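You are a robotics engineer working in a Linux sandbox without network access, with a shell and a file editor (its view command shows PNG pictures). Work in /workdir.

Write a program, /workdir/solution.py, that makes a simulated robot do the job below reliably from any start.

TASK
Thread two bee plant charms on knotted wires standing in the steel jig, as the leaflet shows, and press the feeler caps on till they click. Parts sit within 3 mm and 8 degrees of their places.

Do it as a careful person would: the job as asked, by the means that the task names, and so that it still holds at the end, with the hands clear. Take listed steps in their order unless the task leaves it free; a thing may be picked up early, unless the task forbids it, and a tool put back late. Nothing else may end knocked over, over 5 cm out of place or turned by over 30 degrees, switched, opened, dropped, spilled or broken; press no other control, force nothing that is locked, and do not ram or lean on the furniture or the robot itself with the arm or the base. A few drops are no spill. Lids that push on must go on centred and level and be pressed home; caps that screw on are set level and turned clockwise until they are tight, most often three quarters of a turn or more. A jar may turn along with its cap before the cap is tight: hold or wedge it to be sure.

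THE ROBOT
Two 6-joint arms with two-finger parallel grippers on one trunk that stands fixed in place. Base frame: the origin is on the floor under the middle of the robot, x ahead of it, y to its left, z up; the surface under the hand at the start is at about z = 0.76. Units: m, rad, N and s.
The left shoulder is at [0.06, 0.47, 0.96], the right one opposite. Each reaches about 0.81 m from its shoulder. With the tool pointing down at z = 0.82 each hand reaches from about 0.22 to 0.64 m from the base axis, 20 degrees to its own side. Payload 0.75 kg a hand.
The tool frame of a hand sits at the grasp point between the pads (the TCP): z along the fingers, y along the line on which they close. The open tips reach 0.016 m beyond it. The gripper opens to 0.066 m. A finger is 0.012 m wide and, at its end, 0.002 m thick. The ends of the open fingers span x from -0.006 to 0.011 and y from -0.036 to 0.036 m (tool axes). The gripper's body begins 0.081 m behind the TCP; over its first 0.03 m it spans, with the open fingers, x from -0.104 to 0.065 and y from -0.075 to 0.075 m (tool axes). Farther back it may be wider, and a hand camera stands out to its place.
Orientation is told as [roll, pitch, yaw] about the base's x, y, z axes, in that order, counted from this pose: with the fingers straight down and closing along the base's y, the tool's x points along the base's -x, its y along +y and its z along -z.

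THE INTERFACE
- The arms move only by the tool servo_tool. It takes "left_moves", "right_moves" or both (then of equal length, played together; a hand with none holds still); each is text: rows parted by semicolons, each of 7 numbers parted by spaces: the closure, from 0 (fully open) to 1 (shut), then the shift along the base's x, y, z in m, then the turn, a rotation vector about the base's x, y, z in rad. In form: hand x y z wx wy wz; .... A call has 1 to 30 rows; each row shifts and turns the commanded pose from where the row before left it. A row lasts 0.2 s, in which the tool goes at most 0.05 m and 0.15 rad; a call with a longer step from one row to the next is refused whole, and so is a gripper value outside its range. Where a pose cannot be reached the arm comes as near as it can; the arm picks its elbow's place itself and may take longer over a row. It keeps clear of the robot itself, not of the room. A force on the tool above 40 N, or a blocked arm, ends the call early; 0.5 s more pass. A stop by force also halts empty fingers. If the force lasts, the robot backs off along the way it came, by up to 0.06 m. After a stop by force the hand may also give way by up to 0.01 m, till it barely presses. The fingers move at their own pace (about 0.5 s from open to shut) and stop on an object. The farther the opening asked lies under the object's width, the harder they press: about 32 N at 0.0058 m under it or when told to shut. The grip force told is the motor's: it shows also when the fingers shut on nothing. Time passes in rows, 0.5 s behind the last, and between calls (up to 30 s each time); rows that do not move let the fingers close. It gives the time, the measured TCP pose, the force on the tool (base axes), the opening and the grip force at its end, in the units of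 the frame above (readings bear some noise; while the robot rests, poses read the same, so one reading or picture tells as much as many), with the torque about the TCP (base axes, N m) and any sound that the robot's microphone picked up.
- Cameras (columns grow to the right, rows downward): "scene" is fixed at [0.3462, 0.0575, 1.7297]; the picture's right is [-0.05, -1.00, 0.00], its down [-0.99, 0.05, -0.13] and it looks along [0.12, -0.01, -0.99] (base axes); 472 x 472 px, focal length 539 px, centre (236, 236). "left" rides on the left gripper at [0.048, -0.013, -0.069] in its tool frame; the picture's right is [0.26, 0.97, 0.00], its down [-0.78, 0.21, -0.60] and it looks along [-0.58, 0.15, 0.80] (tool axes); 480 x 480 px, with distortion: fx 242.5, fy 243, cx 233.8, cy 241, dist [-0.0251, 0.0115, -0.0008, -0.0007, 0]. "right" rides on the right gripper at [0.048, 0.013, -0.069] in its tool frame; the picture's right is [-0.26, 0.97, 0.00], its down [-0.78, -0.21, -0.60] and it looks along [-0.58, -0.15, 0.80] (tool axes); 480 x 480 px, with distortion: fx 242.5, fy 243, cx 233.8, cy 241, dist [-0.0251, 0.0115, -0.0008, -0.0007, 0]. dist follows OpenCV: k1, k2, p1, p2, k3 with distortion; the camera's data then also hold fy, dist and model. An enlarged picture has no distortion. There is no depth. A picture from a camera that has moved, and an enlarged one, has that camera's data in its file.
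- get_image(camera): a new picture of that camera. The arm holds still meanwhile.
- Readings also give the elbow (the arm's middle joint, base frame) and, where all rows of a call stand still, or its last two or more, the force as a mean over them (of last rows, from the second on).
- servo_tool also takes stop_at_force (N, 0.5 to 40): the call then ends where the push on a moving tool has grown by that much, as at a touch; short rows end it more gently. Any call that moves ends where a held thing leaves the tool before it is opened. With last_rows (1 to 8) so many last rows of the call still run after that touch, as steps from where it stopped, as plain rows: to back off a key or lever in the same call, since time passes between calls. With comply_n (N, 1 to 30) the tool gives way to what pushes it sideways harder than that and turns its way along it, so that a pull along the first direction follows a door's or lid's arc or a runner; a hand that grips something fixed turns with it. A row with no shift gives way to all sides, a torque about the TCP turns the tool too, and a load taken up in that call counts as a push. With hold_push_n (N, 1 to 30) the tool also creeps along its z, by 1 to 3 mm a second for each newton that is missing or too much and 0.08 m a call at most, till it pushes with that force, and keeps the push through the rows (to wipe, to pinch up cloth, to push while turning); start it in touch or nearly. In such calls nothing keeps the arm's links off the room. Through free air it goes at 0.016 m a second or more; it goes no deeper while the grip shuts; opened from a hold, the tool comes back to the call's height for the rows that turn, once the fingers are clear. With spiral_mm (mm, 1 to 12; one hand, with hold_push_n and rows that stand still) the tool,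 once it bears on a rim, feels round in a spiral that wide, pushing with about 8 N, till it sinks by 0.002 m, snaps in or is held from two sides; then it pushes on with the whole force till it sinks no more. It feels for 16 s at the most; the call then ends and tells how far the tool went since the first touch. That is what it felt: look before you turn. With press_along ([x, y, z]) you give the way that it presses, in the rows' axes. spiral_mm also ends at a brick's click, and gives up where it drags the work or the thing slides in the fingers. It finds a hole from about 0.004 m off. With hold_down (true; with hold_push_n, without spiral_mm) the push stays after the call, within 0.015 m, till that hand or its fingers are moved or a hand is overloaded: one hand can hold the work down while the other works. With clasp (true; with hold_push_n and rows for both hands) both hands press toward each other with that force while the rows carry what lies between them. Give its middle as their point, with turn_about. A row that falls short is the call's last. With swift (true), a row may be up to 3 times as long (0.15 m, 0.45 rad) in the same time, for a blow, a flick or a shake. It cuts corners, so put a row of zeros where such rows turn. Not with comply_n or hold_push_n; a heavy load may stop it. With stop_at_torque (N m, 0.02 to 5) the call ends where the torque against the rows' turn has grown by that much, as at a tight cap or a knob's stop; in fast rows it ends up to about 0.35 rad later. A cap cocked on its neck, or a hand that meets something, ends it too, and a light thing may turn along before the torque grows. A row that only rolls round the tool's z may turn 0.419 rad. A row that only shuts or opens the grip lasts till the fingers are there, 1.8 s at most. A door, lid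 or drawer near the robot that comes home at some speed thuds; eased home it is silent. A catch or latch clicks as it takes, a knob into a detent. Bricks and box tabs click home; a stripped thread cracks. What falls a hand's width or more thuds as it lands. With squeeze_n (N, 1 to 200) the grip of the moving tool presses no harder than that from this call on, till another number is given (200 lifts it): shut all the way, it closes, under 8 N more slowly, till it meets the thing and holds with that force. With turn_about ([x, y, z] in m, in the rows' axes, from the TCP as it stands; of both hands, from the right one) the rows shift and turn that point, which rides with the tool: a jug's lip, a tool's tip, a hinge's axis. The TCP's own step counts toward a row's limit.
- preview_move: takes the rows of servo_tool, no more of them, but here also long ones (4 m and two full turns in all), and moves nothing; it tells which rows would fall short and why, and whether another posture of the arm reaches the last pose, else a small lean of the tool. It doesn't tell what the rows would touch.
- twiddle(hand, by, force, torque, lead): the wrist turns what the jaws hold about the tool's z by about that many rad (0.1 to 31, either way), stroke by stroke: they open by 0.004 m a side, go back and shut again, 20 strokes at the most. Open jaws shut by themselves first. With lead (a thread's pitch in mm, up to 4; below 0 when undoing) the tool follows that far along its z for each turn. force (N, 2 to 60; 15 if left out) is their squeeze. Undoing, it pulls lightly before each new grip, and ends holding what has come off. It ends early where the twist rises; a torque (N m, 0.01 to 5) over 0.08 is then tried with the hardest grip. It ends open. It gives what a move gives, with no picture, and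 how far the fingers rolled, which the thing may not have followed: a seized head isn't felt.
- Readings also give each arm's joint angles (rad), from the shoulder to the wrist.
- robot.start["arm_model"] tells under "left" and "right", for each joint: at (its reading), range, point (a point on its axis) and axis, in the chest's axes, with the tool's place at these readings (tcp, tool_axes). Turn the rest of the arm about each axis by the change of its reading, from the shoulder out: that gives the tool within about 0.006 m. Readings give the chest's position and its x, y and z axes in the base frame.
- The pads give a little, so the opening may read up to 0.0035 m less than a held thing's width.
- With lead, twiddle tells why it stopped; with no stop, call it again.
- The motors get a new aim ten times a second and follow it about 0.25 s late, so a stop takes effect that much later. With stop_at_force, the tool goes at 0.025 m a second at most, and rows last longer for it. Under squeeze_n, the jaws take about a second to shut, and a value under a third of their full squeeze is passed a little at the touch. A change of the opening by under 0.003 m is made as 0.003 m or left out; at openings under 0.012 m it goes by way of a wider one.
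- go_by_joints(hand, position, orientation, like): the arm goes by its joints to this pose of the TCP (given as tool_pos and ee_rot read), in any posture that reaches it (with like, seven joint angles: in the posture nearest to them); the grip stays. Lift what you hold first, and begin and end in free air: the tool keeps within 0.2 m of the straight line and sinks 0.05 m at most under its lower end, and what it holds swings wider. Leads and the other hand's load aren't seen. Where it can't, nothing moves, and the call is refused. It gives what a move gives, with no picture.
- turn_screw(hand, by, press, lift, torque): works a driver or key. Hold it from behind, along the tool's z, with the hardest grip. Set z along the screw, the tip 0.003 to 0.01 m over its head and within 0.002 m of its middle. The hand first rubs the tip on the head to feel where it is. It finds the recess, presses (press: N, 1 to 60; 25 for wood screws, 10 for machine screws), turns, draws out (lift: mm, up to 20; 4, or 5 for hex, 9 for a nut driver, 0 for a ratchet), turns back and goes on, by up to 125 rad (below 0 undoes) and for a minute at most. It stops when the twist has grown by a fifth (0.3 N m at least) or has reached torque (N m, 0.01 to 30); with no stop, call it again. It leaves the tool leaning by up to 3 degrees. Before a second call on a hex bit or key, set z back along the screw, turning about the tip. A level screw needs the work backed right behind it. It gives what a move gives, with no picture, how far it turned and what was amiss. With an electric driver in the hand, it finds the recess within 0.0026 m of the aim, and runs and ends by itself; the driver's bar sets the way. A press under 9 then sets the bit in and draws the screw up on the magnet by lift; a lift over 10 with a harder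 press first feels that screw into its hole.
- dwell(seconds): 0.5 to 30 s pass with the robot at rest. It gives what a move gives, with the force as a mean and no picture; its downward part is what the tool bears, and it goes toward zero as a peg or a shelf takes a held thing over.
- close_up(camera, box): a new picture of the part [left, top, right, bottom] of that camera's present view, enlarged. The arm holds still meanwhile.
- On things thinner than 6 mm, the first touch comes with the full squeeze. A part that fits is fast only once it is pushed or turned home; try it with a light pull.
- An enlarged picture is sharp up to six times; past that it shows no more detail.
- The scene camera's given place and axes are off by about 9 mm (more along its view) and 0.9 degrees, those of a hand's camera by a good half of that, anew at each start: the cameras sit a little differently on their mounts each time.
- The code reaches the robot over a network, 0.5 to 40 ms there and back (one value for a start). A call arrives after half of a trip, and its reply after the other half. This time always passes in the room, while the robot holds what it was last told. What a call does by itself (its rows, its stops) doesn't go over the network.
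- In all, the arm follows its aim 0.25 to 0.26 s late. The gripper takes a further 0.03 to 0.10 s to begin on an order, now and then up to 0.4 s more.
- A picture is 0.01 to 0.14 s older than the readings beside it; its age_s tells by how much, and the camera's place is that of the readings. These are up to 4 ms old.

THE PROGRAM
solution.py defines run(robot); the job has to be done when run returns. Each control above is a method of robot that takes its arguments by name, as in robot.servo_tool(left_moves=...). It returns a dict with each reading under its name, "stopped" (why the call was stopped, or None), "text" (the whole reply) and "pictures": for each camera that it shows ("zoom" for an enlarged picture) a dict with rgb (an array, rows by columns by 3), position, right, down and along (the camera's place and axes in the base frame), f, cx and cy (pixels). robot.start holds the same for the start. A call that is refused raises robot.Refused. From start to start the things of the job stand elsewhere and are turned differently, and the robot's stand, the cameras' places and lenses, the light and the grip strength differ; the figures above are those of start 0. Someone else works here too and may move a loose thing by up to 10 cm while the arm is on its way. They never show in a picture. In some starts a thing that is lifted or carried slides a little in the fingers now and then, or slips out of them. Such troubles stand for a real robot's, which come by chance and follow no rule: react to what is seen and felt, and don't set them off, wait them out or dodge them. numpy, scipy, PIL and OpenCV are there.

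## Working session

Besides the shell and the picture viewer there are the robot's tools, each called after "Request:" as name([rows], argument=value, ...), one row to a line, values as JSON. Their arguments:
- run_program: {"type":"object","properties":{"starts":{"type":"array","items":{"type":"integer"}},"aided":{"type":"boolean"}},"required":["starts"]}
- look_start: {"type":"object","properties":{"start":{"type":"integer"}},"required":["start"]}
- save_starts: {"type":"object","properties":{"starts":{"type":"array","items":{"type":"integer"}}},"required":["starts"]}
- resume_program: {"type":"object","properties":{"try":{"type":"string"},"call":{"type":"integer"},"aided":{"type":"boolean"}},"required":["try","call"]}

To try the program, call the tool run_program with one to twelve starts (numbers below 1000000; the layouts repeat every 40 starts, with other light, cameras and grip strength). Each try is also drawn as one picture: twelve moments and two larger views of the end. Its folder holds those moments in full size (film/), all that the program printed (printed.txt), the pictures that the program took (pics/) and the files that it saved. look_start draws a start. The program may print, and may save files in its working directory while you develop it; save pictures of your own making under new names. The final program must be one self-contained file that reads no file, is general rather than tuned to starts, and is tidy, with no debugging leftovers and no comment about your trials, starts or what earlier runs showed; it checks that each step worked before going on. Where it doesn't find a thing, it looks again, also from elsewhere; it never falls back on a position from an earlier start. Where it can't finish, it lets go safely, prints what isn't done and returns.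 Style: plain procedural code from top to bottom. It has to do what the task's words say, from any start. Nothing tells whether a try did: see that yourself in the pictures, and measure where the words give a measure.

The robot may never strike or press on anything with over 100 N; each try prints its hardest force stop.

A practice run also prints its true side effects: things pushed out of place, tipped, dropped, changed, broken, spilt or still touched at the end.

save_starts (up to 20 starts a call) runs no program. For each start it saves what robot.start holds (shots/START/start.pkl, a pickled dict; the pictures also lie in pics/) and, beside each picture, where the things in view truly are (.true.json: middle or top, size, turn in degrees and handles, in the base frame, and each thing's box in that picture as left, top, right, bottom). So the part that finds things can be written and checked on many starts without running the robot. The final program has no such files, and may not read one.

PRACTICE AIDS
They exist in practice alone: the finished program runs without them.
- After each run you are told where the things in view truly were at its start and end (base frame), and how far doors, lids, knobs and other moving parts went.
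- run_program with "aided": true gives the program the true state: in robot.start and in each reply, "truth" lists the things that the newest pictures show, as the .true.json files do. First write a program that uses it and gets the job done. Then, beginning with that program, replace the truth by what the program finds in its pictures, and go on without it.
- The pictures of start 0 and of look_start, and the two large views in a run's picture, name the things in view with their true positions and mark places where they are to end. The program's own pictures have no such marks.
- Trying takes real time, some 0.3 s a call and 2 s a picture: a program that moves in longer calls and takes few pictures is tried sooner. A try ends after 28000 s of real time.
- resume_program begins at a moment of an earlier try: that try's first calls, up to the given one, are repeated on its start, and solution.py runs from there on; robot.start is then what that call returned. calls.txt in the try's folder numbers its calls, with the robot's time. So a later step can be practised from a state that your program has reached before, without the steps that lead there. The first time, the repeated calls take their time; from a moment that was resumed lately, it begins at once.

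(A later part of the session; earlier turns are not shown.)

```bash
cd /workdir; wc -l src/*; cat src/50_handle.py
```

```text
   328 src/10_base.py
   180 src/15_room.py
   308 src/20_camera.py
   145 src/25_shapes.py
   307 src/30_fit.py
   245 src/35_survey.py
   196 src/40_grips.py
   274 src/50_handle.py
   117 src/52_board.py
   269 src/55_thread.py
   188 src/60_run.py
    32 src/dev_hooks.py
    12 src/dev_run.py
  2601 total
# ---------------------------------------------------------------- taking parts, laying them down and pushing them

def move_off(hand, way, careful):
    """Shifts the tool along a way, the first part of it in small steps."""
    start = tool_pose(hand)
    if pushed(hand, 4):
        relax(hand)
    glide(hand, PAD, carry(start, PAD) + careful * unit(way), 4, 2, way)
    straight(hand, shift(way) @ start)


def withdraw(hand):
    """Takes the fingers away from what lies between them, along the freest line."""
    tool, steps = tool_pose(hand), np.array([2.0, 4, 7, 10, 14, 19, 25, 32, 42])
    ways = unit(np.vstack([UP, RNG.normal(0, 0.5, (200, 3)) + unit(UP - tool[:3, 2])]))
    joints = joints_for(hand, shift(ways[:, None] * steps[:, None]) @ tool, 0.08)
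    room, usable = np.full(joints.shape[:2], -3.0), ~np.isnan(joints[..., 0])
    if usable.any():
        room[usable] = clearance(hand, joints[usable], ARM[hand]["opening"], obstacles(hand, anywhere=0))
    best = (np.exp(-room / 2).sum(1) - 0.2 * ways[:, 2]).argmin()
    log("  withdraw", ways[best], room[best])  #DEV
    move_off(hand, steps[-1] * ways[best], 14)


def let_go(hand, rest):
    """Opens the fingers and withdraws them from a part that then comes to a resting pose."""
    arm, thing = ARM[hand], ARM[hand]["held"]
    if pushed(hand, 3):
        relax(hand)
    arm["held"] = None
    set_fingers(hand, arm["opening"] + (12 if 14 < arm["opening"] < 30 else 9))
    if thing:
        thing.update(pose=rest, doubt=0)
    withdraw(hand)


def own_view(hand, thing):
    """A picture of a thing at the fingers, from the camera that rides with them."""
    return look(hand, middle_of(thing), span_of(thing), 0.02)


def still_there(hand, thing, reach):
    """Corrects the pose of a thing by the camera of the hand that reaches for it. False if it has moved."""
    fit = refit(thing, [own_view(hand, thing)], reach, 0.03)
    if believed(fit, 8):
        sight = unit(middle_of(thing) - camera_pose(hand)[:3, 3])
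        thing["pose"] = shift(sight * ((middle_of(thing) - middle_of(dict(thing, pose=fit["pose"]))) @ sight)) @ fit["pose"]
    return borne_out(fit, 0.48)


def reach_for(hand, thing, grip):
    """Brings the open fingers around a thing. False if it has moved or they don't get there."""
    def tool(height):
        return shift(height * away) @ thing["pose"] @ inverse(grip)

    away = unit((thing["pose"] @ inverse(grip))[:3, 2] * [-1, -1, -0.5]) if thing["kind"] == "wire" else UP
    if not travel(hand, joints_for(hand, tool(lifts_of(thing)[-1]))) or not still_there(hand, thing, 2.5):
        return False
    straight(hand, tool(lifts_of(thing)[-1] - 15))
    for allowed in (1.4, 1.8, 2.4):
        glide(hand, PAD, carry(tool(9), PAD), 4, 2, -away)
        if not still_there(hand, thing, 1.5):
            return False
        glide(hand, PAD, carry(tool(0), PAD), 3, 0.8, -away)
        miss = carry(inverse(tool_pose(hand)) @ tool(0), PAD) - PAD
        log("  at grip", miss, STATE["reply"][hand + "_force"])  #DEV
        if length(miss) < allowed:
            return True
        if pushed(hand, 4):
            relax(hand)
        glide(hand, PAD, carry(tool(15), PAD), 4, 2, away)
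    return False


def grasp(hand, thing, picks, number):
    """Shuts the fingers on a thing with one of the grips that were weighed for it. False if they don't hold it."""
    kind, arm = thing["kind"], ARM[hand]
    grip, opening = picks[hand][1][number], picks[hand][2][number]
    log("grasp", kind, hand, show(thing["pose"]), "width", GRIPS[kind]["width"][number], "open", opening, "cost", picks[hand][0][number].round(1), "tool z", (thing["pose"] @ inverse(grip))[:3, 2], "x", (thing["pose"] @ inverse(grip))[:3, 0])  #DEV
    park(OTHER[hand])
    shape_fingers(hand, opening)
    if reach_for(hand, thing, grip):
        set_fingers(hand, 0, dict(wings=12, cap=200).get(kind, 15))
        log("  shut", arm["opening"], STATE["reply"][hand + "_finger_force"])  #DEV
        if -4 < arm["opening"] - GRIPS[kind]["width"][number] < 2.5:
            held = inverse(tool_pose(hand)) @ thing["pose"]
            held[1, 3] = grip[1, 3]
            thing.update(grip=held, width=arm["opening"], free=GRIPS[kind]["free"][number])
            arm["held"] = thing
            return True
        set_fingers(hand, opening)
    if length(carry(tool_pose(hand), PAD) - middle_of(thing)) < 60:
        withdraw(hand)
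    thing.update(doubt=6, failed=thing.get("failed", []) + [thing["pose"] @ inverse(grip)])
    return False


def take(hand, thing, picks, number):
    """Picks a loose part up. False if it isn't in the hand afterwards."""
    place = thing["pose"]
    if not grasp(hand, thing, picks, number):
        return False
    move_off(hand, lifts_of(thing)[-1] * UP, 28 if thing["kind"] == "wire" else 12)
    if not ARM[hand]["held"]:
        STATE["things"].append(dict(thing, pose=place, doubt=6, failed=thing.get("failed", []) + [tool_pose(hand)]))
    return ARM[hand]["held"] is thing


def regard_as(hand, pose):
    """Takes the held part to be at a world pose."""
    ARM[hand]["held"].update(pose=pose, grip=inverse(tool_pose(hand)) @ pose)


def hold_out(hand, thing):
    """Holds a part out between the arms: a wire upright, a bead with its mouth toward the other hand."""
    wanted = -UP if thing["kind"] == "wire" else unit([-0.3, -SIDE[hand], 0.3])
    tools = frame(Rotation.from_quat(RNG.normal(size=(3000, 4))).as_matrix(), carry(ARM[hand]["base"], [425, 0, 960])) @ shift(-PAD)
    joints = joints_for(hand, tools)
    cost = 0.3 * effort(hand, joints) + 4 * (tools @ thing["grip"])[:, :3, 2] @ wanted + SIDE[hand] * tools[:, 1, 2]
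    joints = joints[np.argsort(cost)[:60]]
    room = clearance(hand, joints, ARM[hand]["opening"], obstacles(hand, [thing]), load_balls(thing["kind"], thing["grip"]))
    return any(travel(hand, goal) for goal in joints[room > 10][:12:3])


def watching_span(thing):
    """How wide a picture has to be to show a held part and the fingers."""
    return max(span_of(thing) + 14, thing["width"] + 45, 56)


def look_across(hand, thing, views, facing):
    """One more picture of a held part from the other hand, from another side than the views so far."""
    elevations = (-20, 35) if thing["kind"] == "wire" else (-30, 75)
    eyes = [camera_pose(hand)[:3, 3], carry(tool_pose(hand), -100 * UP)] + eyes_of(views)
    return [aligned(view, hand) for view in look_from_elsewhere(OTHER[hand], thing, eyes, elevations, facing, watching_span(thing))]


def study(hand, thing):
    """Finds exactly how a part sits in the fingers, with the cameras of both hands. False if that stays in doubt."""
    kind, views = thing["kind"], []
    if not (park(OTHER[hand]) and hold_out(hand, thing) and ARM[hand]["held"]):
        return False
    for _ in range(2):
        views += look_across(hand, thing, views, -2 * thing["pose"][:3, 2] * (kind != "wire"))
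    views.append(own_view(hand, thing))
    if not ARM[hand]["held"]:
        return False
    pivot, fit = tool_pose(hand) @ shift(PAD), refit(thing, views, 3, 0.25)
    for pitch in np.radians([25, -25, 50, -50, 75, -75, 100, -100]):
        if not (believed(fit, 40) and borne_out(fit, 0.5)):
            swung = refit(thing, views, 3, 0.25, pivot @ spin(1, pitch) @ inverse(pivot) @ thing["pose"])
            fit = swung if swung["evidence"] > 1.05 * fit["evidence"] + 2 else fit
    for extra in range(3 if kind == "head" else 0):
        views += look_across(hand, thing, views, -3 * fit["pose"][:3, 0]) if extra else []
        fit = respun(kind, refine(kind, fit["pose"], views, without=[thing]), views, [thing], (0, np.pi), 12)
        mark(views, kind, fit); log("  respun", show(fit["pose"]), fit["pieces"].round(), round(fit["eyes"]), round(fit["lead"]))  #DEV
        if fit["lead"] > 12:
            break
    log("  studied", show(fit["pose"]), twist_between(thing["grip"], inverse(tool_pose(hand)) @ fit["pose"]) * [57, 57, 57, 1, 1, 1], fit["scores"], round(fit["evidence"]), fit["pieces"].round())  #DEV
    if believed(fit, 40) and ARM[hand]["held"]:
        regard_as(hand, fit["pose"])
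    return believed(fit, 40) and len(views) > 1 and ARM[hand]["held"] is thing


def lay_down(hand, hole):
    """Lays the held part on a free spot, turned so that it is easily taken again and threaded at a hole."""
    thing = ARM[hand]["held"]
    plan, turns = plan_relays(thing, hole), spin(2, TURNS[:None if thing["kind"] in ROUND else 1])
    as_held = pointing(np.zeros(3), np.arange(-90, 91, 15), 25) @ thing["grip"]
    as_held[:, :3, 3] = (1 - min(load_balls(thing["kind"], frame(as_held[0, :3, :3])) @ [0, 0, 1, -1])) * UP
    poses = np.vstack([(plan["poses"][:, None] @ turns).reshape(-1, 4, 4), as_held, shift(3 * UP) @ as_held])
    onward = np.repeat(np.minimum(plan["from_rest"], 20), len(turns), 1)
    onward = np.pad(onward, ((0, 0), (0, 2 * len(as_held))), constant_values=25)
    rests, _, costs = lay_costs(hand, thing, plan["spots"], poses, present_grip(thing), np.where(onward[0] < 25, 0.35, 1)[:, None], 2.7)
    costs = costs + onward[:, rests] + 3 * np.abs((poses[rests] @ inverse(thing["grip"]))[:, 2, 1])
    park(OTHER[hand])
    for choice in np.argsort(costs, None)[:24:3]:
        spot, number = np.unravel_index(choice, costs.shape)
        rest = shift(plan["spots"][spot]) @ poses[rests[number]]
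        log("lay down", show(rest), costs[spot, number].round(1))  #DEV
        if np.isfinite(costs[spot, number]) and travel(hand, joints_for(hand, shift(35 * UP) @ rest @ inverse(thing["grip"]))):
            straight(hand, shift(14 * UP) @ rest @ inverse(thing["grip"]))
            glide(hand, thing["grip"][:3, 3], rest[:3, 3] - 0.8 * UP, 3, 0.7, -UP)
            log("  laid", show(thing["pose"]), STATE["reply"][hand + "_force"])  #DEV
            let_go(hand, rest)
            thing.update(doubt=6, failed=[])
            break
    return not ARM[hand]["held"]


def pushed_poses(thing, tools, ways, stroke):
    """Where strokes of the shut fingers along level ways would leave a part."""
    balls, fingers = SHAPES[thing["kind"]]["balls"], np.array(finger_balls(0))[:42]
    poses, rows = np.tile(thing["pose"], (len(tools), 1, 1)), np.arange(len(tools))
    gyration = np.mean(length(balls[:, :3]) ** 2) + 20
    for step in np.arange(1, stroke + 1):
        centres = carry(poses, balls[:, :3])
        apart = centres[:, :, None] - carry(shift(step * ways) @ tools, fingers[:, :3])[:, None]
        depth = (balls[:, 3:] + fingers[:, 3] - length(apart)).reshape(len(tools), -1)
        touched, finger = np.divmod(depth.argmax(1), len(fingers))
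        normal = unit(unit(apart[rows, touched, finger] * [1, 1, 0]) + 0.3 * ways)
        lever = np.cross(centres[rows, touched] - poses[:, :3, 3], normal)[:, 2]
        slide = np.maximum(depth.max(1), 0) / (1 + lever ** 2 / gyration)
        poses = frame(spin(2, slide * lever / gyration)[:, :3, :3] @ poses[:, :3, :3], poses[:, :3, 3] + slide[:, None] * normal)
    return poses


def remoteness(poses):
    """How far parts lie beyond where they are handy: toward the end of the arms' reach, or toward the table's near edge."""
    reach = np.minimum(*[length((poses[..., :3, 3] - shoulder_of(hand))[..., :2]) for hand in HANDS])
    return np.maximum(reach - 640, 0) + 4 * np.maximum(-120 - (inverse(STATE["table"]) @ poses)[..., 0, 3], 0)


def plan_pushes(hand, thing, others, stroke, count=12000):
    """Random strokes of the shut fingers that would bring a part into the open: cost, tool at the start, way, and its new pose."""
    balls, draw = load_balls(thing["kind"], thing["pose"]), lambda low, high: RNG.uniform(low, high, count)
    floor = MAT_TOP * (np.abs(thing["pose"][:2, 3]) < BOARD).all()
    ways, aims = spin(2, draw(-np.pi, np.pi))[:, :3, 0], balls[RNG.integers(len(balls), size=count)]
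    starts = aims[:, :3] - ways * (aims[:, 3] + draw(2, 9))[:, None] + RNG.normal(0, 3, (count, 3))
    starts[:, 2] = floor + draw(1.5, 5)
    tools = pointing(starts, draw(-130, 70) * SIDE[hand], draw(0, 50), draw(-180, 180)) @ shift([-PAD[0], 0, -TIP])
    costs, things = np.zeros(count), surroundings(others)
    for run, lifts, around in ((0, lifts_of(thing), np.vstack([things, thing_boxes(thing)])), (stroke / 2, (0,), things), (stroke, (0, 12, 35), things)):
        usable = np.isfinite(costs)
        costs[usable] += reach_cost(hand, shift(run * ways[usable]) @ tools[usable], np.zeros(usable.sum()), around, lifts) / 2
    best = np.argsort(costs)[:min(400, np.isfinite(costs).sum())]
    if len(best) == 0:
        return []
    poses = pushed_poses(thing, tools[best], ways[best], stroke)
    walls = np.delete(things, [0, 1][:1 + (floor > 0)], 0)
    before = gaps(balls[:, :3], balls[:, 3], walls, 18)
    room = gaps(carry(poses, SHAPES[thing["kind"]]["balls"][:, :3]), balls[:, 3], walls, 18)
    moved = length(carry(inverse(thing["pose"]) @ poses, SHAPES[thing["kind"]]["balls"][:, :3]) - SHAPES[thing["kind"]]["balls"][:, :3]).mean(1)
    outward = remoteness(poses) - remoteness(thing["pose"])
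    usable = (room.min(1) > min(before.min(), 0) - 1.5) & (moved > 3) & (outward < 25)
    costs = costs[best] - 0.4 * (room.mean(1) - before.mean()) - 0.05 * moved + 0.1 * outward
    return [(costs[k], hand, tools[best[k]], ways[best[k]] * stroke, poses[k]) for k in np.argsort(costs) if usable[k]]


def least_pick_cost(thing, others):
    return min(pick_cost(hand, thing, others)[0].min() for hand in HANDS)


def choose_push(thing):
    """The stroke after which, or after a few more like it, a part is most easily taken; None if there is none."""
    def outcome(push):
        poses = [np.linalg.matrix_power(push[4] @ inverse(thing["pose"]), more) @ push[4] for more in range(3)]
        return push[0] + min(min(least_pick_cost(dict(thing, pose=pose), others), 8) + 1.5 * more for more, pose in enumerate(poses))

    others, unlike = all_but(thing), []
    for push in sorted((push for hand in HANDS for stroke in (12, 24) for push in plan_pushes(hand, thing, others, stroke)), key=lambda push: push[0]):
        if len(unlike) < 16 and all(np.abs((push[4] - other[4])[:3] * [30, 30, 30, 1]).max() > 6 for other in unlike):
            unlike.append(push)
    return min(unlike, key=outcome, default=None)


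def push_free(thing):
    """Pushes a part that no grip reaches a little way into the open. False if that can't be done either."""
    push = choose_push(thing)
    if push is None:
        return False
    _, hand, tool, way, pose = push
    log("push", thing["kind"], hand, show(thing["pose"]), "->", show(pose), "from", carry(tool, PAD), "way", way, "tool z", tool[:3, 2], "y", tool[:3, 1], round(push[0], 1))  #DEV
    park(OTHER[hand])
    shape_fingers(hand, 0, 15)
    grip, tip = inverse(tool) @ thing["pose"], np.array([PAD[0], 0, TIP])
    if reach_for(hand, thing, grip):
        glide(hand, tip, carry(thing["pose"] @ inverse(grip), tip) + way, 3, 1.5, way)
        log("  pushed to", carry(tool_pose(hand), tip), STATE["reply"][hand + "_force"])  #DEV
        thing["pose"] = pose
    withdraw(hand)
    thing["doubt"] = 10
    return True
```

```bash
cd /workdir; cat src/55_thread.py
```

```text
# ---------------------------------------------------------------- threading and pressing

REST = 1.7  # how far a cap stands aside when its wire's foot is in the middle of the jig's hole, which has some play


def mouth_of(kind):
    """The point of a part that goes first: the wire's lower end, or the mouth of a bead's hole."""
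    return (-WIRE if kind == "wire" else PROFILES[kind][0][0]) * UP


def entrance(hole):
    """Where the next part goes in: the top of the wire, or else the hole of the jig."""
    return stack(hole)[0]["pose"][:3, 3] if stack(hole) else carry(STATE["jig"], [0, HOLES[hole], JIG_TOP])


def over(thing, hole, turn, height):
    """The tool pose that holds a part upright with its mouth at a height over the entrance."""
    pose = frame(seat(thing["kind"], hole, turn)[:3, :3], entrance(hole) + height * UP - mouth_of(thing["kind"]))
    return pose @ inverse(thing["grip"])


def watch(hand, thing, hole, turn):
    """Brings the free hand's camera to where it sees the entrance from across the holding hand's line of sight."""
    def dislike(sides):
        level = unit(sides[:, :2])
        wires_in_line = np.exp(-(level @ STATE["jig"][:2, 0] / 0.3) ** 2)
        return 3 * (level @ own) ** 2 + 2 * sides[:, 2] ** 2 + (1 if into_jig else 8) * wires_in_line

    at, lowest = entrance(hole), SEATS[thing["kind"]] + DROPS[thing["kind"]] + mouth_of(thing["kind"])[2] - entrance(hole)[2]
    postures = [joints_for(hand, over(thing, hole, turn, height)) for height in np.linspace(lowest, 20, 4)[:3]]
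    ARM[hand]["sweep"] = [joints for joints in postures if not np.isnan(joints[0])]
    own, into_jig = unit((camera_pose(hand)[:3, 3] - at)[:2]), thing["kind"] == "wire"
    marks = at + np.outer([1, 4, 10, 20, 30, 45] if into_jig else [-12, -6, -3, 0, 3, 10, 17, 22], UP)
    placed = place_camera(OTHER[hand], marks, 50, (120, 330), (10, 55) if into_jig else (-10, 50), dislike, [thing])
    ARM[hand]["sweep"] = []
    return placed


def locate_entrance(hole, views, reach):
    """Finds the jig, or the wire at a hole, in views that are taken as exact. False if one of them doesn't show it."""
    views, standing = [dict(view, slack=0.1) for view in views], stack(hole)
    if not standing:
        fit = fit_jig(views, reach)
        if shown_by_all(fit, 20):
            STATE["jig"] = fit["pose"]
        return shown_by_all(fit, 20)
    seen = False
    if standing[-1]["kind"] in ("wings", "head"):
        fit = refit(standing[-1], views, reach, 0.05)
        if shown_by_all(fit, 12):
            STATE["jig"] = shift((fit["pose"][2, 3] - standing[-1]["pose"][2, 3]) * UP) @ STATE["jig"]
            lean_through(hole, fit["pose"][:3, 3])
            seen, reach = True, 1.2
    fit = fit_wire(standing[0], views, reach)
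    if shown_by_all(fit, 8):
        lean_through(hole, fit["pose"][:3, 3])
    return seen or shown_by_all(fit, 8)


def measure(hand, thing, hole, reach):
    """Looks with both hands whether the held part has slid, and where the entrance is. False if that isn't seen."""
    if not ARM[hand]["held"]:
        return False
    kind, span = thing["kind"], watching_span(thing) + 25 * (thing["kind"] == "wire")
    at = (entrance(hole) + middle_of(thing)) / 2 - 6 * UP
    views = [look(hand, at, span, 0.02), aligned(look(OTHER[hand], at, span), hand, thing)]
    kept = refine(kind, thing["pose"], views, (1e-3,) * 3 + (0.02,) * 3, [thing], (0.8, 0.5, 0.35, 0.35))
    fit = refit(thing, views, 2.5, 0.15)
    log("  kept", kept["scores"], round(kept["evidence"]), kept["offsets"][1])  #DEV
    if believed(fit, 20) and fit["evidence"] > 1.15 * kept["evidence"] + 3:
        log("  SLID")  #DEV
        regard_as(hand, fit["pose"])
    else:
        fit = kept
    if fit["scores"][1] > SURE:
        views[1] = moved_view(views[1], fit["offsets"][1], at)
    return locate_entrance(hole, views, reach) and fit["score"] > 0.5


def enter(hand, thing, hole, turn):
    """Brings the held part's mouth down through the entrance, anew each time that it comes to bear on something.

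    Where the pictures leave the entry in doubt, it counts once the part has gone deep enough twice.
    """
    mouth, was_deep = mouth_of(thing["kind"]), False
    for attempt in range(4):
        if not measure(hand, thing, hole, 6):
            break
        straight(hand, over(thing, hole, turn, 14))
        glide(hand, carry(thing["grip"], mouth), entrance(hole) + 6 * UP, 3, 1.5, -UP)
        if measure(hand, thing, hole, 3):
            aside = spin(2, RNG.uniform(0, 7))[:3, 0] * 0.5 * (attempt > 1)
            glide(hand, carry(thing["grip"], mouth), entrance(hole) + aside - 5 * UP, 2.5, 1.2, -UP)
            seen = measure(hand, thing, hole, 4)
            place = carry(thing["pose"], mouth) - entrance(hole)
            log("  in", seen, place, STATE["reply"][hand + "_force"])  #DEV
            deep = place[2] < -2.8 and length(place[:2]) < 1.8
            if clicked() or (deep and (seen or was_deep)):
                return True
            was_deep = deep
        height = (carry(thing["pose"], mouth) - entrance(hole))[2]
        move_off(hand, (18 - height) * UP, max(6 - height, 3))
    return False


def clicked():
    return "snap" in STATE["heard"] or "click" in STATE["heard"]


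def press(hand, tip, lowest):
    """Presses a tool point straight down, ever harder, until there is a click or it has come down to a height."""
    arm, start = ARM[hand], carry(tool_pose(hand), tip)
    for _ in range(16):
        place, per_joint = tip_slopes(hand, tip)
        log("   press", place, STATE["reply"][hand + "_force"], STATE["heard"])  #DEV
        if clicked() or place[2] < lowest or STATE["reply"][hand + "_force"][2] > 28:
            break
        back = arm["base"][:3, :3].T @ (start - place) * [0.6, 0.6, 0]
        aim = arm["aim"] + per_joint @ (-2.2 * UP) / STIFFNESS + np.linalg.solve(jacobian(hand, arm["aim"]), np.r_[0, 0, 0, back])
        if not send_aims(hand, np.linspace(arm["aim"], aim, 3)[1:]):
            break
    relax(hand)


def set_home(hand, thing, hole, turn, drop):
    """Takes a held part that is on its wire down to a height over its seat, or presses it on if it is a cap, and lets go."""
    rest, mouth = seat(thing["kind"], hole, turn), mouth_of(thing["kind"])
    if thing["kind"] != "cap":
        glide(hand, carry(thing["grip"], mouth), carry(rest, mouth) + drop * UP, 5, 1.2)
    elif hole not in STATE["capped"]:
        press(hand, thing["grip"][:3, 3], SEATS["cap"] - 7)
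        STATE["capped"] += [hole] * clicked()
    log("  home", show(thing["pose"]), STATE["reply"][hand + "_force"])  #DEV
    let_go(hand, shift((rest[2, 3] - thing["pose"][2, 3]) * UP) @ thing["pose"])


def thread(hand, thing, hole, turn):
    """Threads the held part at a hole, or stands a wire in it. False if the part stays in the hand or isn't there afterwards."""
    STATE["heard"] = ""
    log("thread", thing["kind"], hand, hole, round(np.degrees(turn)), "tool z", over(thing, hole, turn, 20)[:3, 2], "x", over(thing, hole, turn, 20)[:3, 0])  #DEV
    if not (park(OTHER[hand]) and travel(hand, joints_for(hand, over(thing, hole, turn, 20))) and ARM[hand]["held"]):
        return False
    if any(watch(hand, thing, hole, turn) and enter(hand, thing, hole, turn) for _ in range(2) if ARM[hand]["held"]):
        set_home(hand, thing, hole, turn, DROPS[thing["kind"]])
    STATE["jig"] = shift(-STATE["jig"][2, 3] * UP) @ STATE["jig"]
    lean_through(hole, entrance(hole))
    if not ARM[hand]["held"] and seen_in_place(thing, hole):
        return True
    find_jig()
    if ARM[hand]["held"]:
        return False
    placed = seen_in_place(thing, hole)
    if not placed:
        forget(thing)
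    return placed


def wrong_turn(thing):
    """How far a threaded part is turned about the wire from the nearest turn that the leaflet shows."""
    period = 2 * np.pi if thing["kind"] == "head" else np.pi
    return 0 if thing["kind"] in ROUND else (yaw_of(inverse(STATE["jig"]) @ thing["pose"]) + period / 2) % period - period / 2


def fault_of(thing, turn, height, aside):
    """What is wrong with a threaded part, given how many degrees and mm it may be off; None if nothing is."""
    high, lean = thing["pose"][2, 3] - SEATS[thing["kind"]], length(thing.get("aside", [0]))
    if thing["kind"] == "cap" and thing["hole"] not in STATE["capped"]:
        return "has not clicked"
    if abs(np.degrees(wrong_turn(thing))) > turn:
        return "is turned by %.0f degrees" % np.degrees(wrong_turn(thing))
    if high > height:
        return "sits %.1f mm too high" % high
    return "stands %.1f mm aside" % lean if lean > aside else None


def righted(thing):
    """The pose of a threaded part when it is turned right, or as far toward that as one grip allows."""
    return nudged(thing["pose"], np.r_[-np.clip(wrong_turn(thing), -0.7, 0.7) * UP, 0, 0, 0])


def righting_cost(hand, thing, costs, grips, openings):
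    """For each grip on a threaded part, the cost of shutting the fingers, turning it right and going up from there."""
    usable, found = np.isfinite(costs) & GRIPS[thing["kind"]]["free"], np.full(len(costs), np.inf)
    things = surroundings([other for other in all_but(thing) if other is not stack(thing["hole"])[0]])
    stages = ((thing["pose"], GRIPS[thing["kind"]]["width"], (0,), (-0.3, 2)), (righted(thing), openings, lifts_of(thing), (0.4, 7)))
    found[usable] = sum(np.minimum(reach_cost(hand, pose @ inverse(grips[usable]), widths[usable], things, lifts, need), 6)
                        for pose, widths, lifts, need in stages)
    return found


def stand_up(hand, cap, place):
    """Draws a held cap, a little raised, from the place where it leant to just past the upright, where its wire then rests."""
    heading = -unit(cap["aside"])
    glide(hand, cap["grip"][:3, 3], place - cap.pop("aside") + REST * heading + 1.9 * UP, 1.6, 0.4, heading)
    log("  stood", cap["pose"][:3, 3] - place, heading)  #DEV


def reseat(thing):
    """Takes hold of a threaded part again, sets it right and looks at it."""
    picks = {hand: pick_cost(hand, thing, all_but(thing)) for hand in HANDS}
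    cost, hand, number = best_pick(picks, {hand: righting_cost(hand, thing, *picks[hand]) for hand in HANDS})
    STATE["heard"] = ""
    log("reseat", thing["kind"], fault_of(thing, 5, 2.3, 2.5), cost)  #DEV
    if np.isfinite(cost) and grasp(hand, thing, picks, number):
        place = thing["pose"][:3, 3]
        views, rolls = [own_view(hand, thing)], np.arange(-3, 4) * 0.2  # a part may roll between the closing fingers
        fits = [refit(thing, views, 1, 0.05 if roll else 0.015, thing["pose"] @ spin(2, roll)) for roll in rolls]
        fit = fits[np.argmax([fit["evidence"] for fit in fits] - 10.0 * (rolls != 0))]
        if believed(fit, 20):
            regard_as(hand, fit["pose"])
        log("  regripped", show(thing["pose"]), place)  #DEV
        turn = yaw_of(inverse(STATE["jig"]) @ thing["pose"]) - wrong_turn(thing)
        if abs(np.degrees(wrong_turn(thing))) > 2.5:
            straight(hand, righted(thing) @ inverse(thing["grip"]), 3)
        if "aside" in thing:
            stand_up(hand, thing, place)
        set_home(hand, thing, thing["hole"], turn, 0.3)
    STATE["things"] = all_but(thing) + [thing]
    thing["doubt"] = 2
    if not inspect(thing) and thing is stack(thing["hole"])[-1]:
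        forget(thing)


def look_at_leans():
    """Notes how far each cap stands aside of its hole, by pictures that show the caps together with the jig."""
    both, views = dict(kind="jig", pose=STATE["jig"] @ shift(50 * UP), doubt=15), []
    for hand in HANDS:
        park(OTHER[hand])
        for _ in range(2):
            views += look_from_elsewhere(hand, both, eyes_of(views), (15, 40), np.zeros(3), 175)
    for cap in parts("cap", True):
        cap.pop("aside", None)
    if len(views) < 2 or not believed(jig := fit_jig(views, 6), 100):
        return
    views = [dict(moved_view(view, offset, jig["pose"][:3, 3]), slack=0.3) for view, offset in zip(views, jig["offsets"])]
    for cap in parts("cap", True):
        if believed(fit := refit(cap, views, 4, 0.05), 60):
            cap["aside"] = (fit["pose"][:3, 3] - carry(jig["pose"], [0, HOLES[cap["hole"]], 0])) * [1, 1, 0]
            log("LEAN", cap["hole"], cap["aside"], round(length(cap["aside"]), 2), fit["offsets"].ravel(), show(fit["pose"]))  #DEV


def worst_fault(aside):
    """The threaded part that is to be set right first, or None. A cap turns the whole charm along, and wings turn the head."""
    for kind in ("cap", *ORDER[:-1]):
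        for thing in parts(kind, True):
            if fault_of(thing, 5.5 if kind != "cap" and thing is stack(thing["hole"])[-1] else 6.8, 2.3, aside):
                return thing
    return None


def look_over(things):
    """Looks anew at those of some threaded parts whose turn matters."""
    for thing in things:
        if thing["kind"] not in ROUND:
            thing["doubt"] = 1
            inspect(thing)


def set_right(finished=False):
    """Corrects threaded parts that sit too high, are turned or have not clicked, and finished charms that lean too far."""
    for attempt in range(12 if finished else 8):
        if finished:
            look_at_leans()
        if not (thing := worst_fault(2.6 if attempt < 7 else np.inf)):
            break
        reseat(thing)
        look_over(other for other in stack(thing["hole"]) if other is not thing)
```

```bash
cd /workdir; cat src/60_run.py; cat src/dev_hooks.py; cat src/dev_run.py; cat build.sh
```

```text
# ---------------------------------------------------------------- the job

NAMES = dict(wire="wire", tail="tail bead", body="body bead", collar="collar bead", wings="pair of wings", head="head bead", cap="feeler cap")
AWKWARD = 3.5  # the cost from which a grip is too narrow or strained to count on


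def prepare():
    """Calibrates both arms on the board and finds the parts. False if the board isn't seen well enough."""
    views = calibrate_arms()
    if not views:
        return False
    for side in (1, -1):
        for kind, place in (("wire", [*BLOCKS[0], 133.3]), ("tail", [-50, 105, 20.3]), ("collar", [-50, 155, 19.5])):
            STATE["things"].append(dict(kind=kind, pose=shift(np.multiply(place, [1, side, 1])), doubt=2))
    survey(views, [])
    for kind in missing():
        find_parts(kind)
    return True


def cost_when_due(thing):
    """The cost of taking a loose part at its step, when the wires stand in the jig with the earlier parts on them."""
    earlier = ORDER[:ORDER.index(thing["kind"])]
    stacks = [dict(kind=kind, pose=seat(kind, hole)) for kind in earlier for hole in (0, 1)]
    return least_pick_cost(thing, stacks + [other for other in all_but(thing) if other["kind"] not in earlier])


def outlook(thing):
    """The least cost of taking a loose part now, when the first wire has gone to the jig, or at its own step."""
    stages = [all_but(thing)]
    for wire in parts("wire") if len(parts("wire")) == 2 else ():
        stages += [[other for other in stages[0] if other is not wire] + [dict(kind="wire", pose=seat("wire", hole))] for hole in (0, 1)]
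    return min([cost_when_due(thing)] + [least_pick_cost(thing, others) for others in stages])


def slide_cost(thing, way):
    """The outlook for a part after the board has slid along a way, with a surcharge for what its rim would shove."""
    things = STATE["things"]
    copies = STATE["things"] = [dict(other) for other in things]
    shift_world(shift(-way))
    (copy,) = (copy for copy, other in zip(copies, things) if other is thing)
    cost = min(outlook(copy), 10) - 0.12 * min(rim_gap(copy["kind"], copy["pose"]), 20)
    cost += sum(other["shoved"] * dict(body=0.06, cap=0.08).get(other["kind"], 0.03) for other in copies)
    STATE["things"] = []
    shift_world(shift(way))
    STATE["things"] = things
    return cost


def slide_away(thing):
    """Slides the board if that makes a part on it or beside it much easier to take. True if it has."""
    if rim_gap(thing["kind"], thing["pose"]) > 35:
        return False
    options = sorted(((slide_cost(thing, way) + 0.3 * block_grip(hand, way)[0], hand, way) for hand, way in slides()), key=lambda option: option[0])
    as_is = slide_cost(thing, np.zeros(3))
    log("slides", thing["kind"], [(round(option[0], 1), option[2][:2].round()) for option in options], round(as_is, 1))  #DEV
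    return any(slide_board(hand, way) for cost, hand, way in options[:4] if cost < as_is - 1)


def fetch_hemmed_in():
    """Moves those loose parts into the open that would be out of reach once both wires stand in the jig before them."""
    for kind in ("body", "wings", "head", "cap"):
        for attempt in range(6):
            for thing in find_parts(kind):
                if thing.get("judged") is not thing["pose"]:
                    thing.update(judged=thing["pose"], hemmed=thing["pose"][0, 3] > -BOARD[0] and cost_when_due(thing) > AWKWARD, stuck=False)
            hemmed = [thing for thing in parts(kind) if thing["hemmed"] and not thing["stuck"]]
            if not hemmed:
                break
            thing = hemmed[0]
            picks = {hand: pick_cost(hand, thing, all_but(thing)) for hand in HANDS}
            cost, hand, number = best_pick(picks, dict.fromkeys(HANDS, 0))
            log("HEMMED", kind, show(thing["pose"]), cost)  #DEV
            if cost > AWKWARD + attempt / 2 and slide_away(thing):
                continue
            later = cost > AWKWARD and outlook(thing) < min(cost - 1, AWKWARD + 2)
            if not later and cost > AWKWARD + 2 + attempt and push_free(thing):
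                continue
            if later or not np.isfinite(cost):
                thing["stuck"] = True
            elif take(hand, thing, picks, number):
                study(hand, thing)
                if ARM[hand]["held"] and not lay_down(hand, int(hand == "right")):
                    return False
    for thing in STATE["things"]:
        thing["stuck"] = False
    return True


def hindrance(wire, hole):
    """How hard the parts that are still hemmed in would be to take with this wire standing at this hole."""
    after = all_but(wire) + [dict(kind="wire", pose=seat("wire", hole))]
    return sum(min(least_pick_cost(thing, [other for other in after if other is not thing]), 10)
               for thing in STATE["things"] if thing.get("hemmed"))


def choose_next(kind, plans):
    """Which loose part of a kind goes to which hole next: cost, hand, grip's number, part, hole, and all grips' costs."""
    options = []
    for thing in parts(kind):
        picks = {hand: pick_cost(hand, thing, all_but(thing)) for hand in HANDS}
        for hole in open_holes(kind):
            if hole not in plans:
                plans[hole] = {hand: np.minimum(costs, 30) for hand, costs in plan_relays(thing, hole)["from_grip"].items()}
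            options.append((*best_pick(picks, plans[hole]), thing, hole, picks))

    def total(option):
        rest = [other[0] for other in options if other[3] is not option[3] and other[4] != option[4]]
        extra = hindrance(option[3], option[4]) if kind == "wire" and rest else 0
        return 1.05 * min(option[0], 40) + min(rest + [20]) + extra

    log("options", [(round(option[0], 1), option[1], option[3]["pose"][:2, 3].round(), option[4]) for option in options])  #DEV
    return min(options, key=total)


def deliver(hand, thing, hole, limit):
    """Threads a part that was just taken up, unless the way that it is held costs more than a limit."""
    for _ in range(6 if thing["kind"] == "wire" else 2):
        if ARM[hand]["held"] and study(hand, thing):
            (cost,), (turn,) = thread_cost(hand, thing, hole, present_grip(thing), 1.5)
            log("direct", cost)  #DEV
            if cost > limit or thread(hand, thing, hole, turn):
                break
            STATE["in_vain"].setdefault((thing["kind"], hand, hole), []).append(thing["grip"])


def add_part(kind):
    """Gets one more part of a kind to its place. False if it can't."""
    done, plans = len(parts(kind, True)), {}
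    for attempt in range(12):
        if not find_parts(kind) or len(parts(kind, True)) > done:
            break
        cost, hand, number, thing, hole, picks = choose_next(kind, plans)
        excess = best_pick(picks, dict.fromkeys(HANDS, 0))[0] - AWKWARD - attempt / 2
        if kind != "wire" and ((excess > 0 and slide_away(thing)) or (excess > 2 and push_free(thing))):
            continue
        if not np.isfinite(cost):
            thing["doubt"] = 2
        elif take(hand, thing, picks, number):
            deliver(hand, thing, hole, 4 + attempt + 9 * (kind == "wire"))
            if len(parts(kind, True)) > done or (ARM[hand]["held"] and (kind == "wire" or not lay_down(hand, hole))):
                break
            plans = {}
    return len(parts(kind, True)) > done


def assemble():
    """The leaflet's steps in their order, each for both charms. Ends early at a step that can't be done."""
    for kind in ORDER:
        for _ in range(4):
            if len(parts(kind, True)) < 2:
                log("=====", kind, len(parts(kind, True)), round(time.process_time()), "wall", round(time.time() - T0))  #DEV
                if (kind == "wire" and not fetch_hemmed_in()) or not add_part(kind):
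                    return
                set_right()
        if len(parts(kind, True)) < 2:
            return
        if kind in ("head", "cap"):
            look_over(stack(0) + stack(1))
            set_right(finished=kind == "cap")


def stand_back():
    """Sets down what a hand still holds and takes both hands clear."""
    for hand in HANDS:
        if ARM[hand]["held"]:
            lay_down(hand, 0)
    for hand in HANDS * 2:
        park(hand)


def report():
    faults = ["%d of 2 are in place: %s" % (len(parts(kind, True)), NAMES[kind]) for kind in ORDER if len(parts(kind, True)) < 2]
    faults += ["a %s %s" % (NAMES[thing["kind"]], fault) for thing in stack(0) + stack(1) if (fault := fault_of(thing, 8, 3, 3))]
    print("Not done: " + "; ".join(faults) if faults else "Both charms are threaded and their caps have clicked on.")


def run(robot):
    wake(robot)
    try:
        if prepare():
            assemble()
        else:
            print("The board was not seen well enough to start.")
    except robot.Refused as refusal:
        print("The robot refused a call:", refusal)
    stand_back()
    report()
import pickle, time
np.set_printoptions(precision=2, suppress=True, linewidth=200, legacy="1.25")
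TRACE, VIEWS, LOGF, CAP, T0 = [], [], [], 7000, time.time()
def log(*a):
    LOGF.append("%6.1f v%d " % (STATE["reply"]["clock"] if "reply" in STATE else 0, len(VIEWS)) + " ".join(str(x) for x in a))
    open("log.txt", "w").write("\n".join(LOGF) + "\n")
def keep(view, **more):
    v = dict(view, slopes=None, rgb=cv2.imencode(".png", np.uint8(view["rgb"]))[1], clock=STATE["reply"]["clock"], **more)
    v["cal"] = {h: {k: ARM[h][k] for k in ("base", "offsets", "mount")} for h in HANDS}
    view["n"] = v["n"] = len(VIEWS)
    VIEWS.append(v)
def dump(**more):
    pickle.dump(dict(views=VIEWS, trace=TRACE, arm=ARM, state={k: v for k, v in STATE.items() if k not in ("robot", "reply")}, **more), open("dump.pkl", "wb"))

def note(hand, reply):
    import re
    if reply["clock"] > CAP: raise RuntimeError("sim clock cap")
    if reply["stopped"]: log("STOPPED", hand, reply["stopped"])
    new = set(reply) - STATE.setdefault("keys", set(reply)); STATE["keys"] |= new
    if new: log("KEYS", {k: reply[k] for k in new})
    m = re.findall(r"[^.\n]*(?:click|thud|sound|hear|short)[^.\n]*", reply["text"])
    if m: log("TEXT", m)
def show(pose):
    return "%s yaw %.1f tilt %.1f" % (pose[:3, 3], np.degrees(np.arctan2(pose[1, 0], pose[0, 0])), np.degrees(np.arccos(np.clip(pose[2, 2], -1, 1))))
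def mark(views, kind, fit):
    for v, o in zip(views, fit["offsets"]):
        if "n" in v: VIEWS[v["n"]].setdefault("marks", []).append((kind, fit["pose"], o + (v["centre"] - VIEWS[v["n"]]["centre"]) / scale_at(v, fit["pose"][:3, 3]), fit["score"]))
def realign(view, pose):
    VIEWS[view["n"]]["pose"] = pose
def keep_map(grid, votes):
    STATE["maps"] = STATE.get("maps", 0) + 1
    cv2.imwrite("map%d.png" % STATE["maps"], np.uint8(np.clip(votes[..., [2, 0, 1]] * 300, 0, 255)))
main = run
def run(robot):
    try:
        main(robot)
        for hole in (0, 1):
            for t in stack(hole): log("END", t["kind"], show(t["pose"]))
        log("cpu", time.process_time(), "wall", time.time() - T0)
    except Exception:
        import traceback; log(traceback.format_exc()); print("CRASH", traceback.format_exc()[-600:])
    finally:
        for t in STATE["things"]: t.pop("views", None)
        dump()
#!/bin/bash
# build.sh exp.py : dev build with hooks ; build.sh : dev build of whole ; build.sh final : stripped
cd /workdir
if [ "$1" = final ]; then cat src/[0-9]*.py | grep -v '#DEV$' > solution.py
elif [ -n "$1" ]; then cat src/[0-9]*.py src/dev_hooks.py "$@" > solution.py
else cat src/[0-9]*.py src/dev_hooks.py src/dev_run.py > solution.py; fi
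cat src/[0-9]*.py src/dev_hooks.py > dev/lib.py
python -m py_compile solution.py
```

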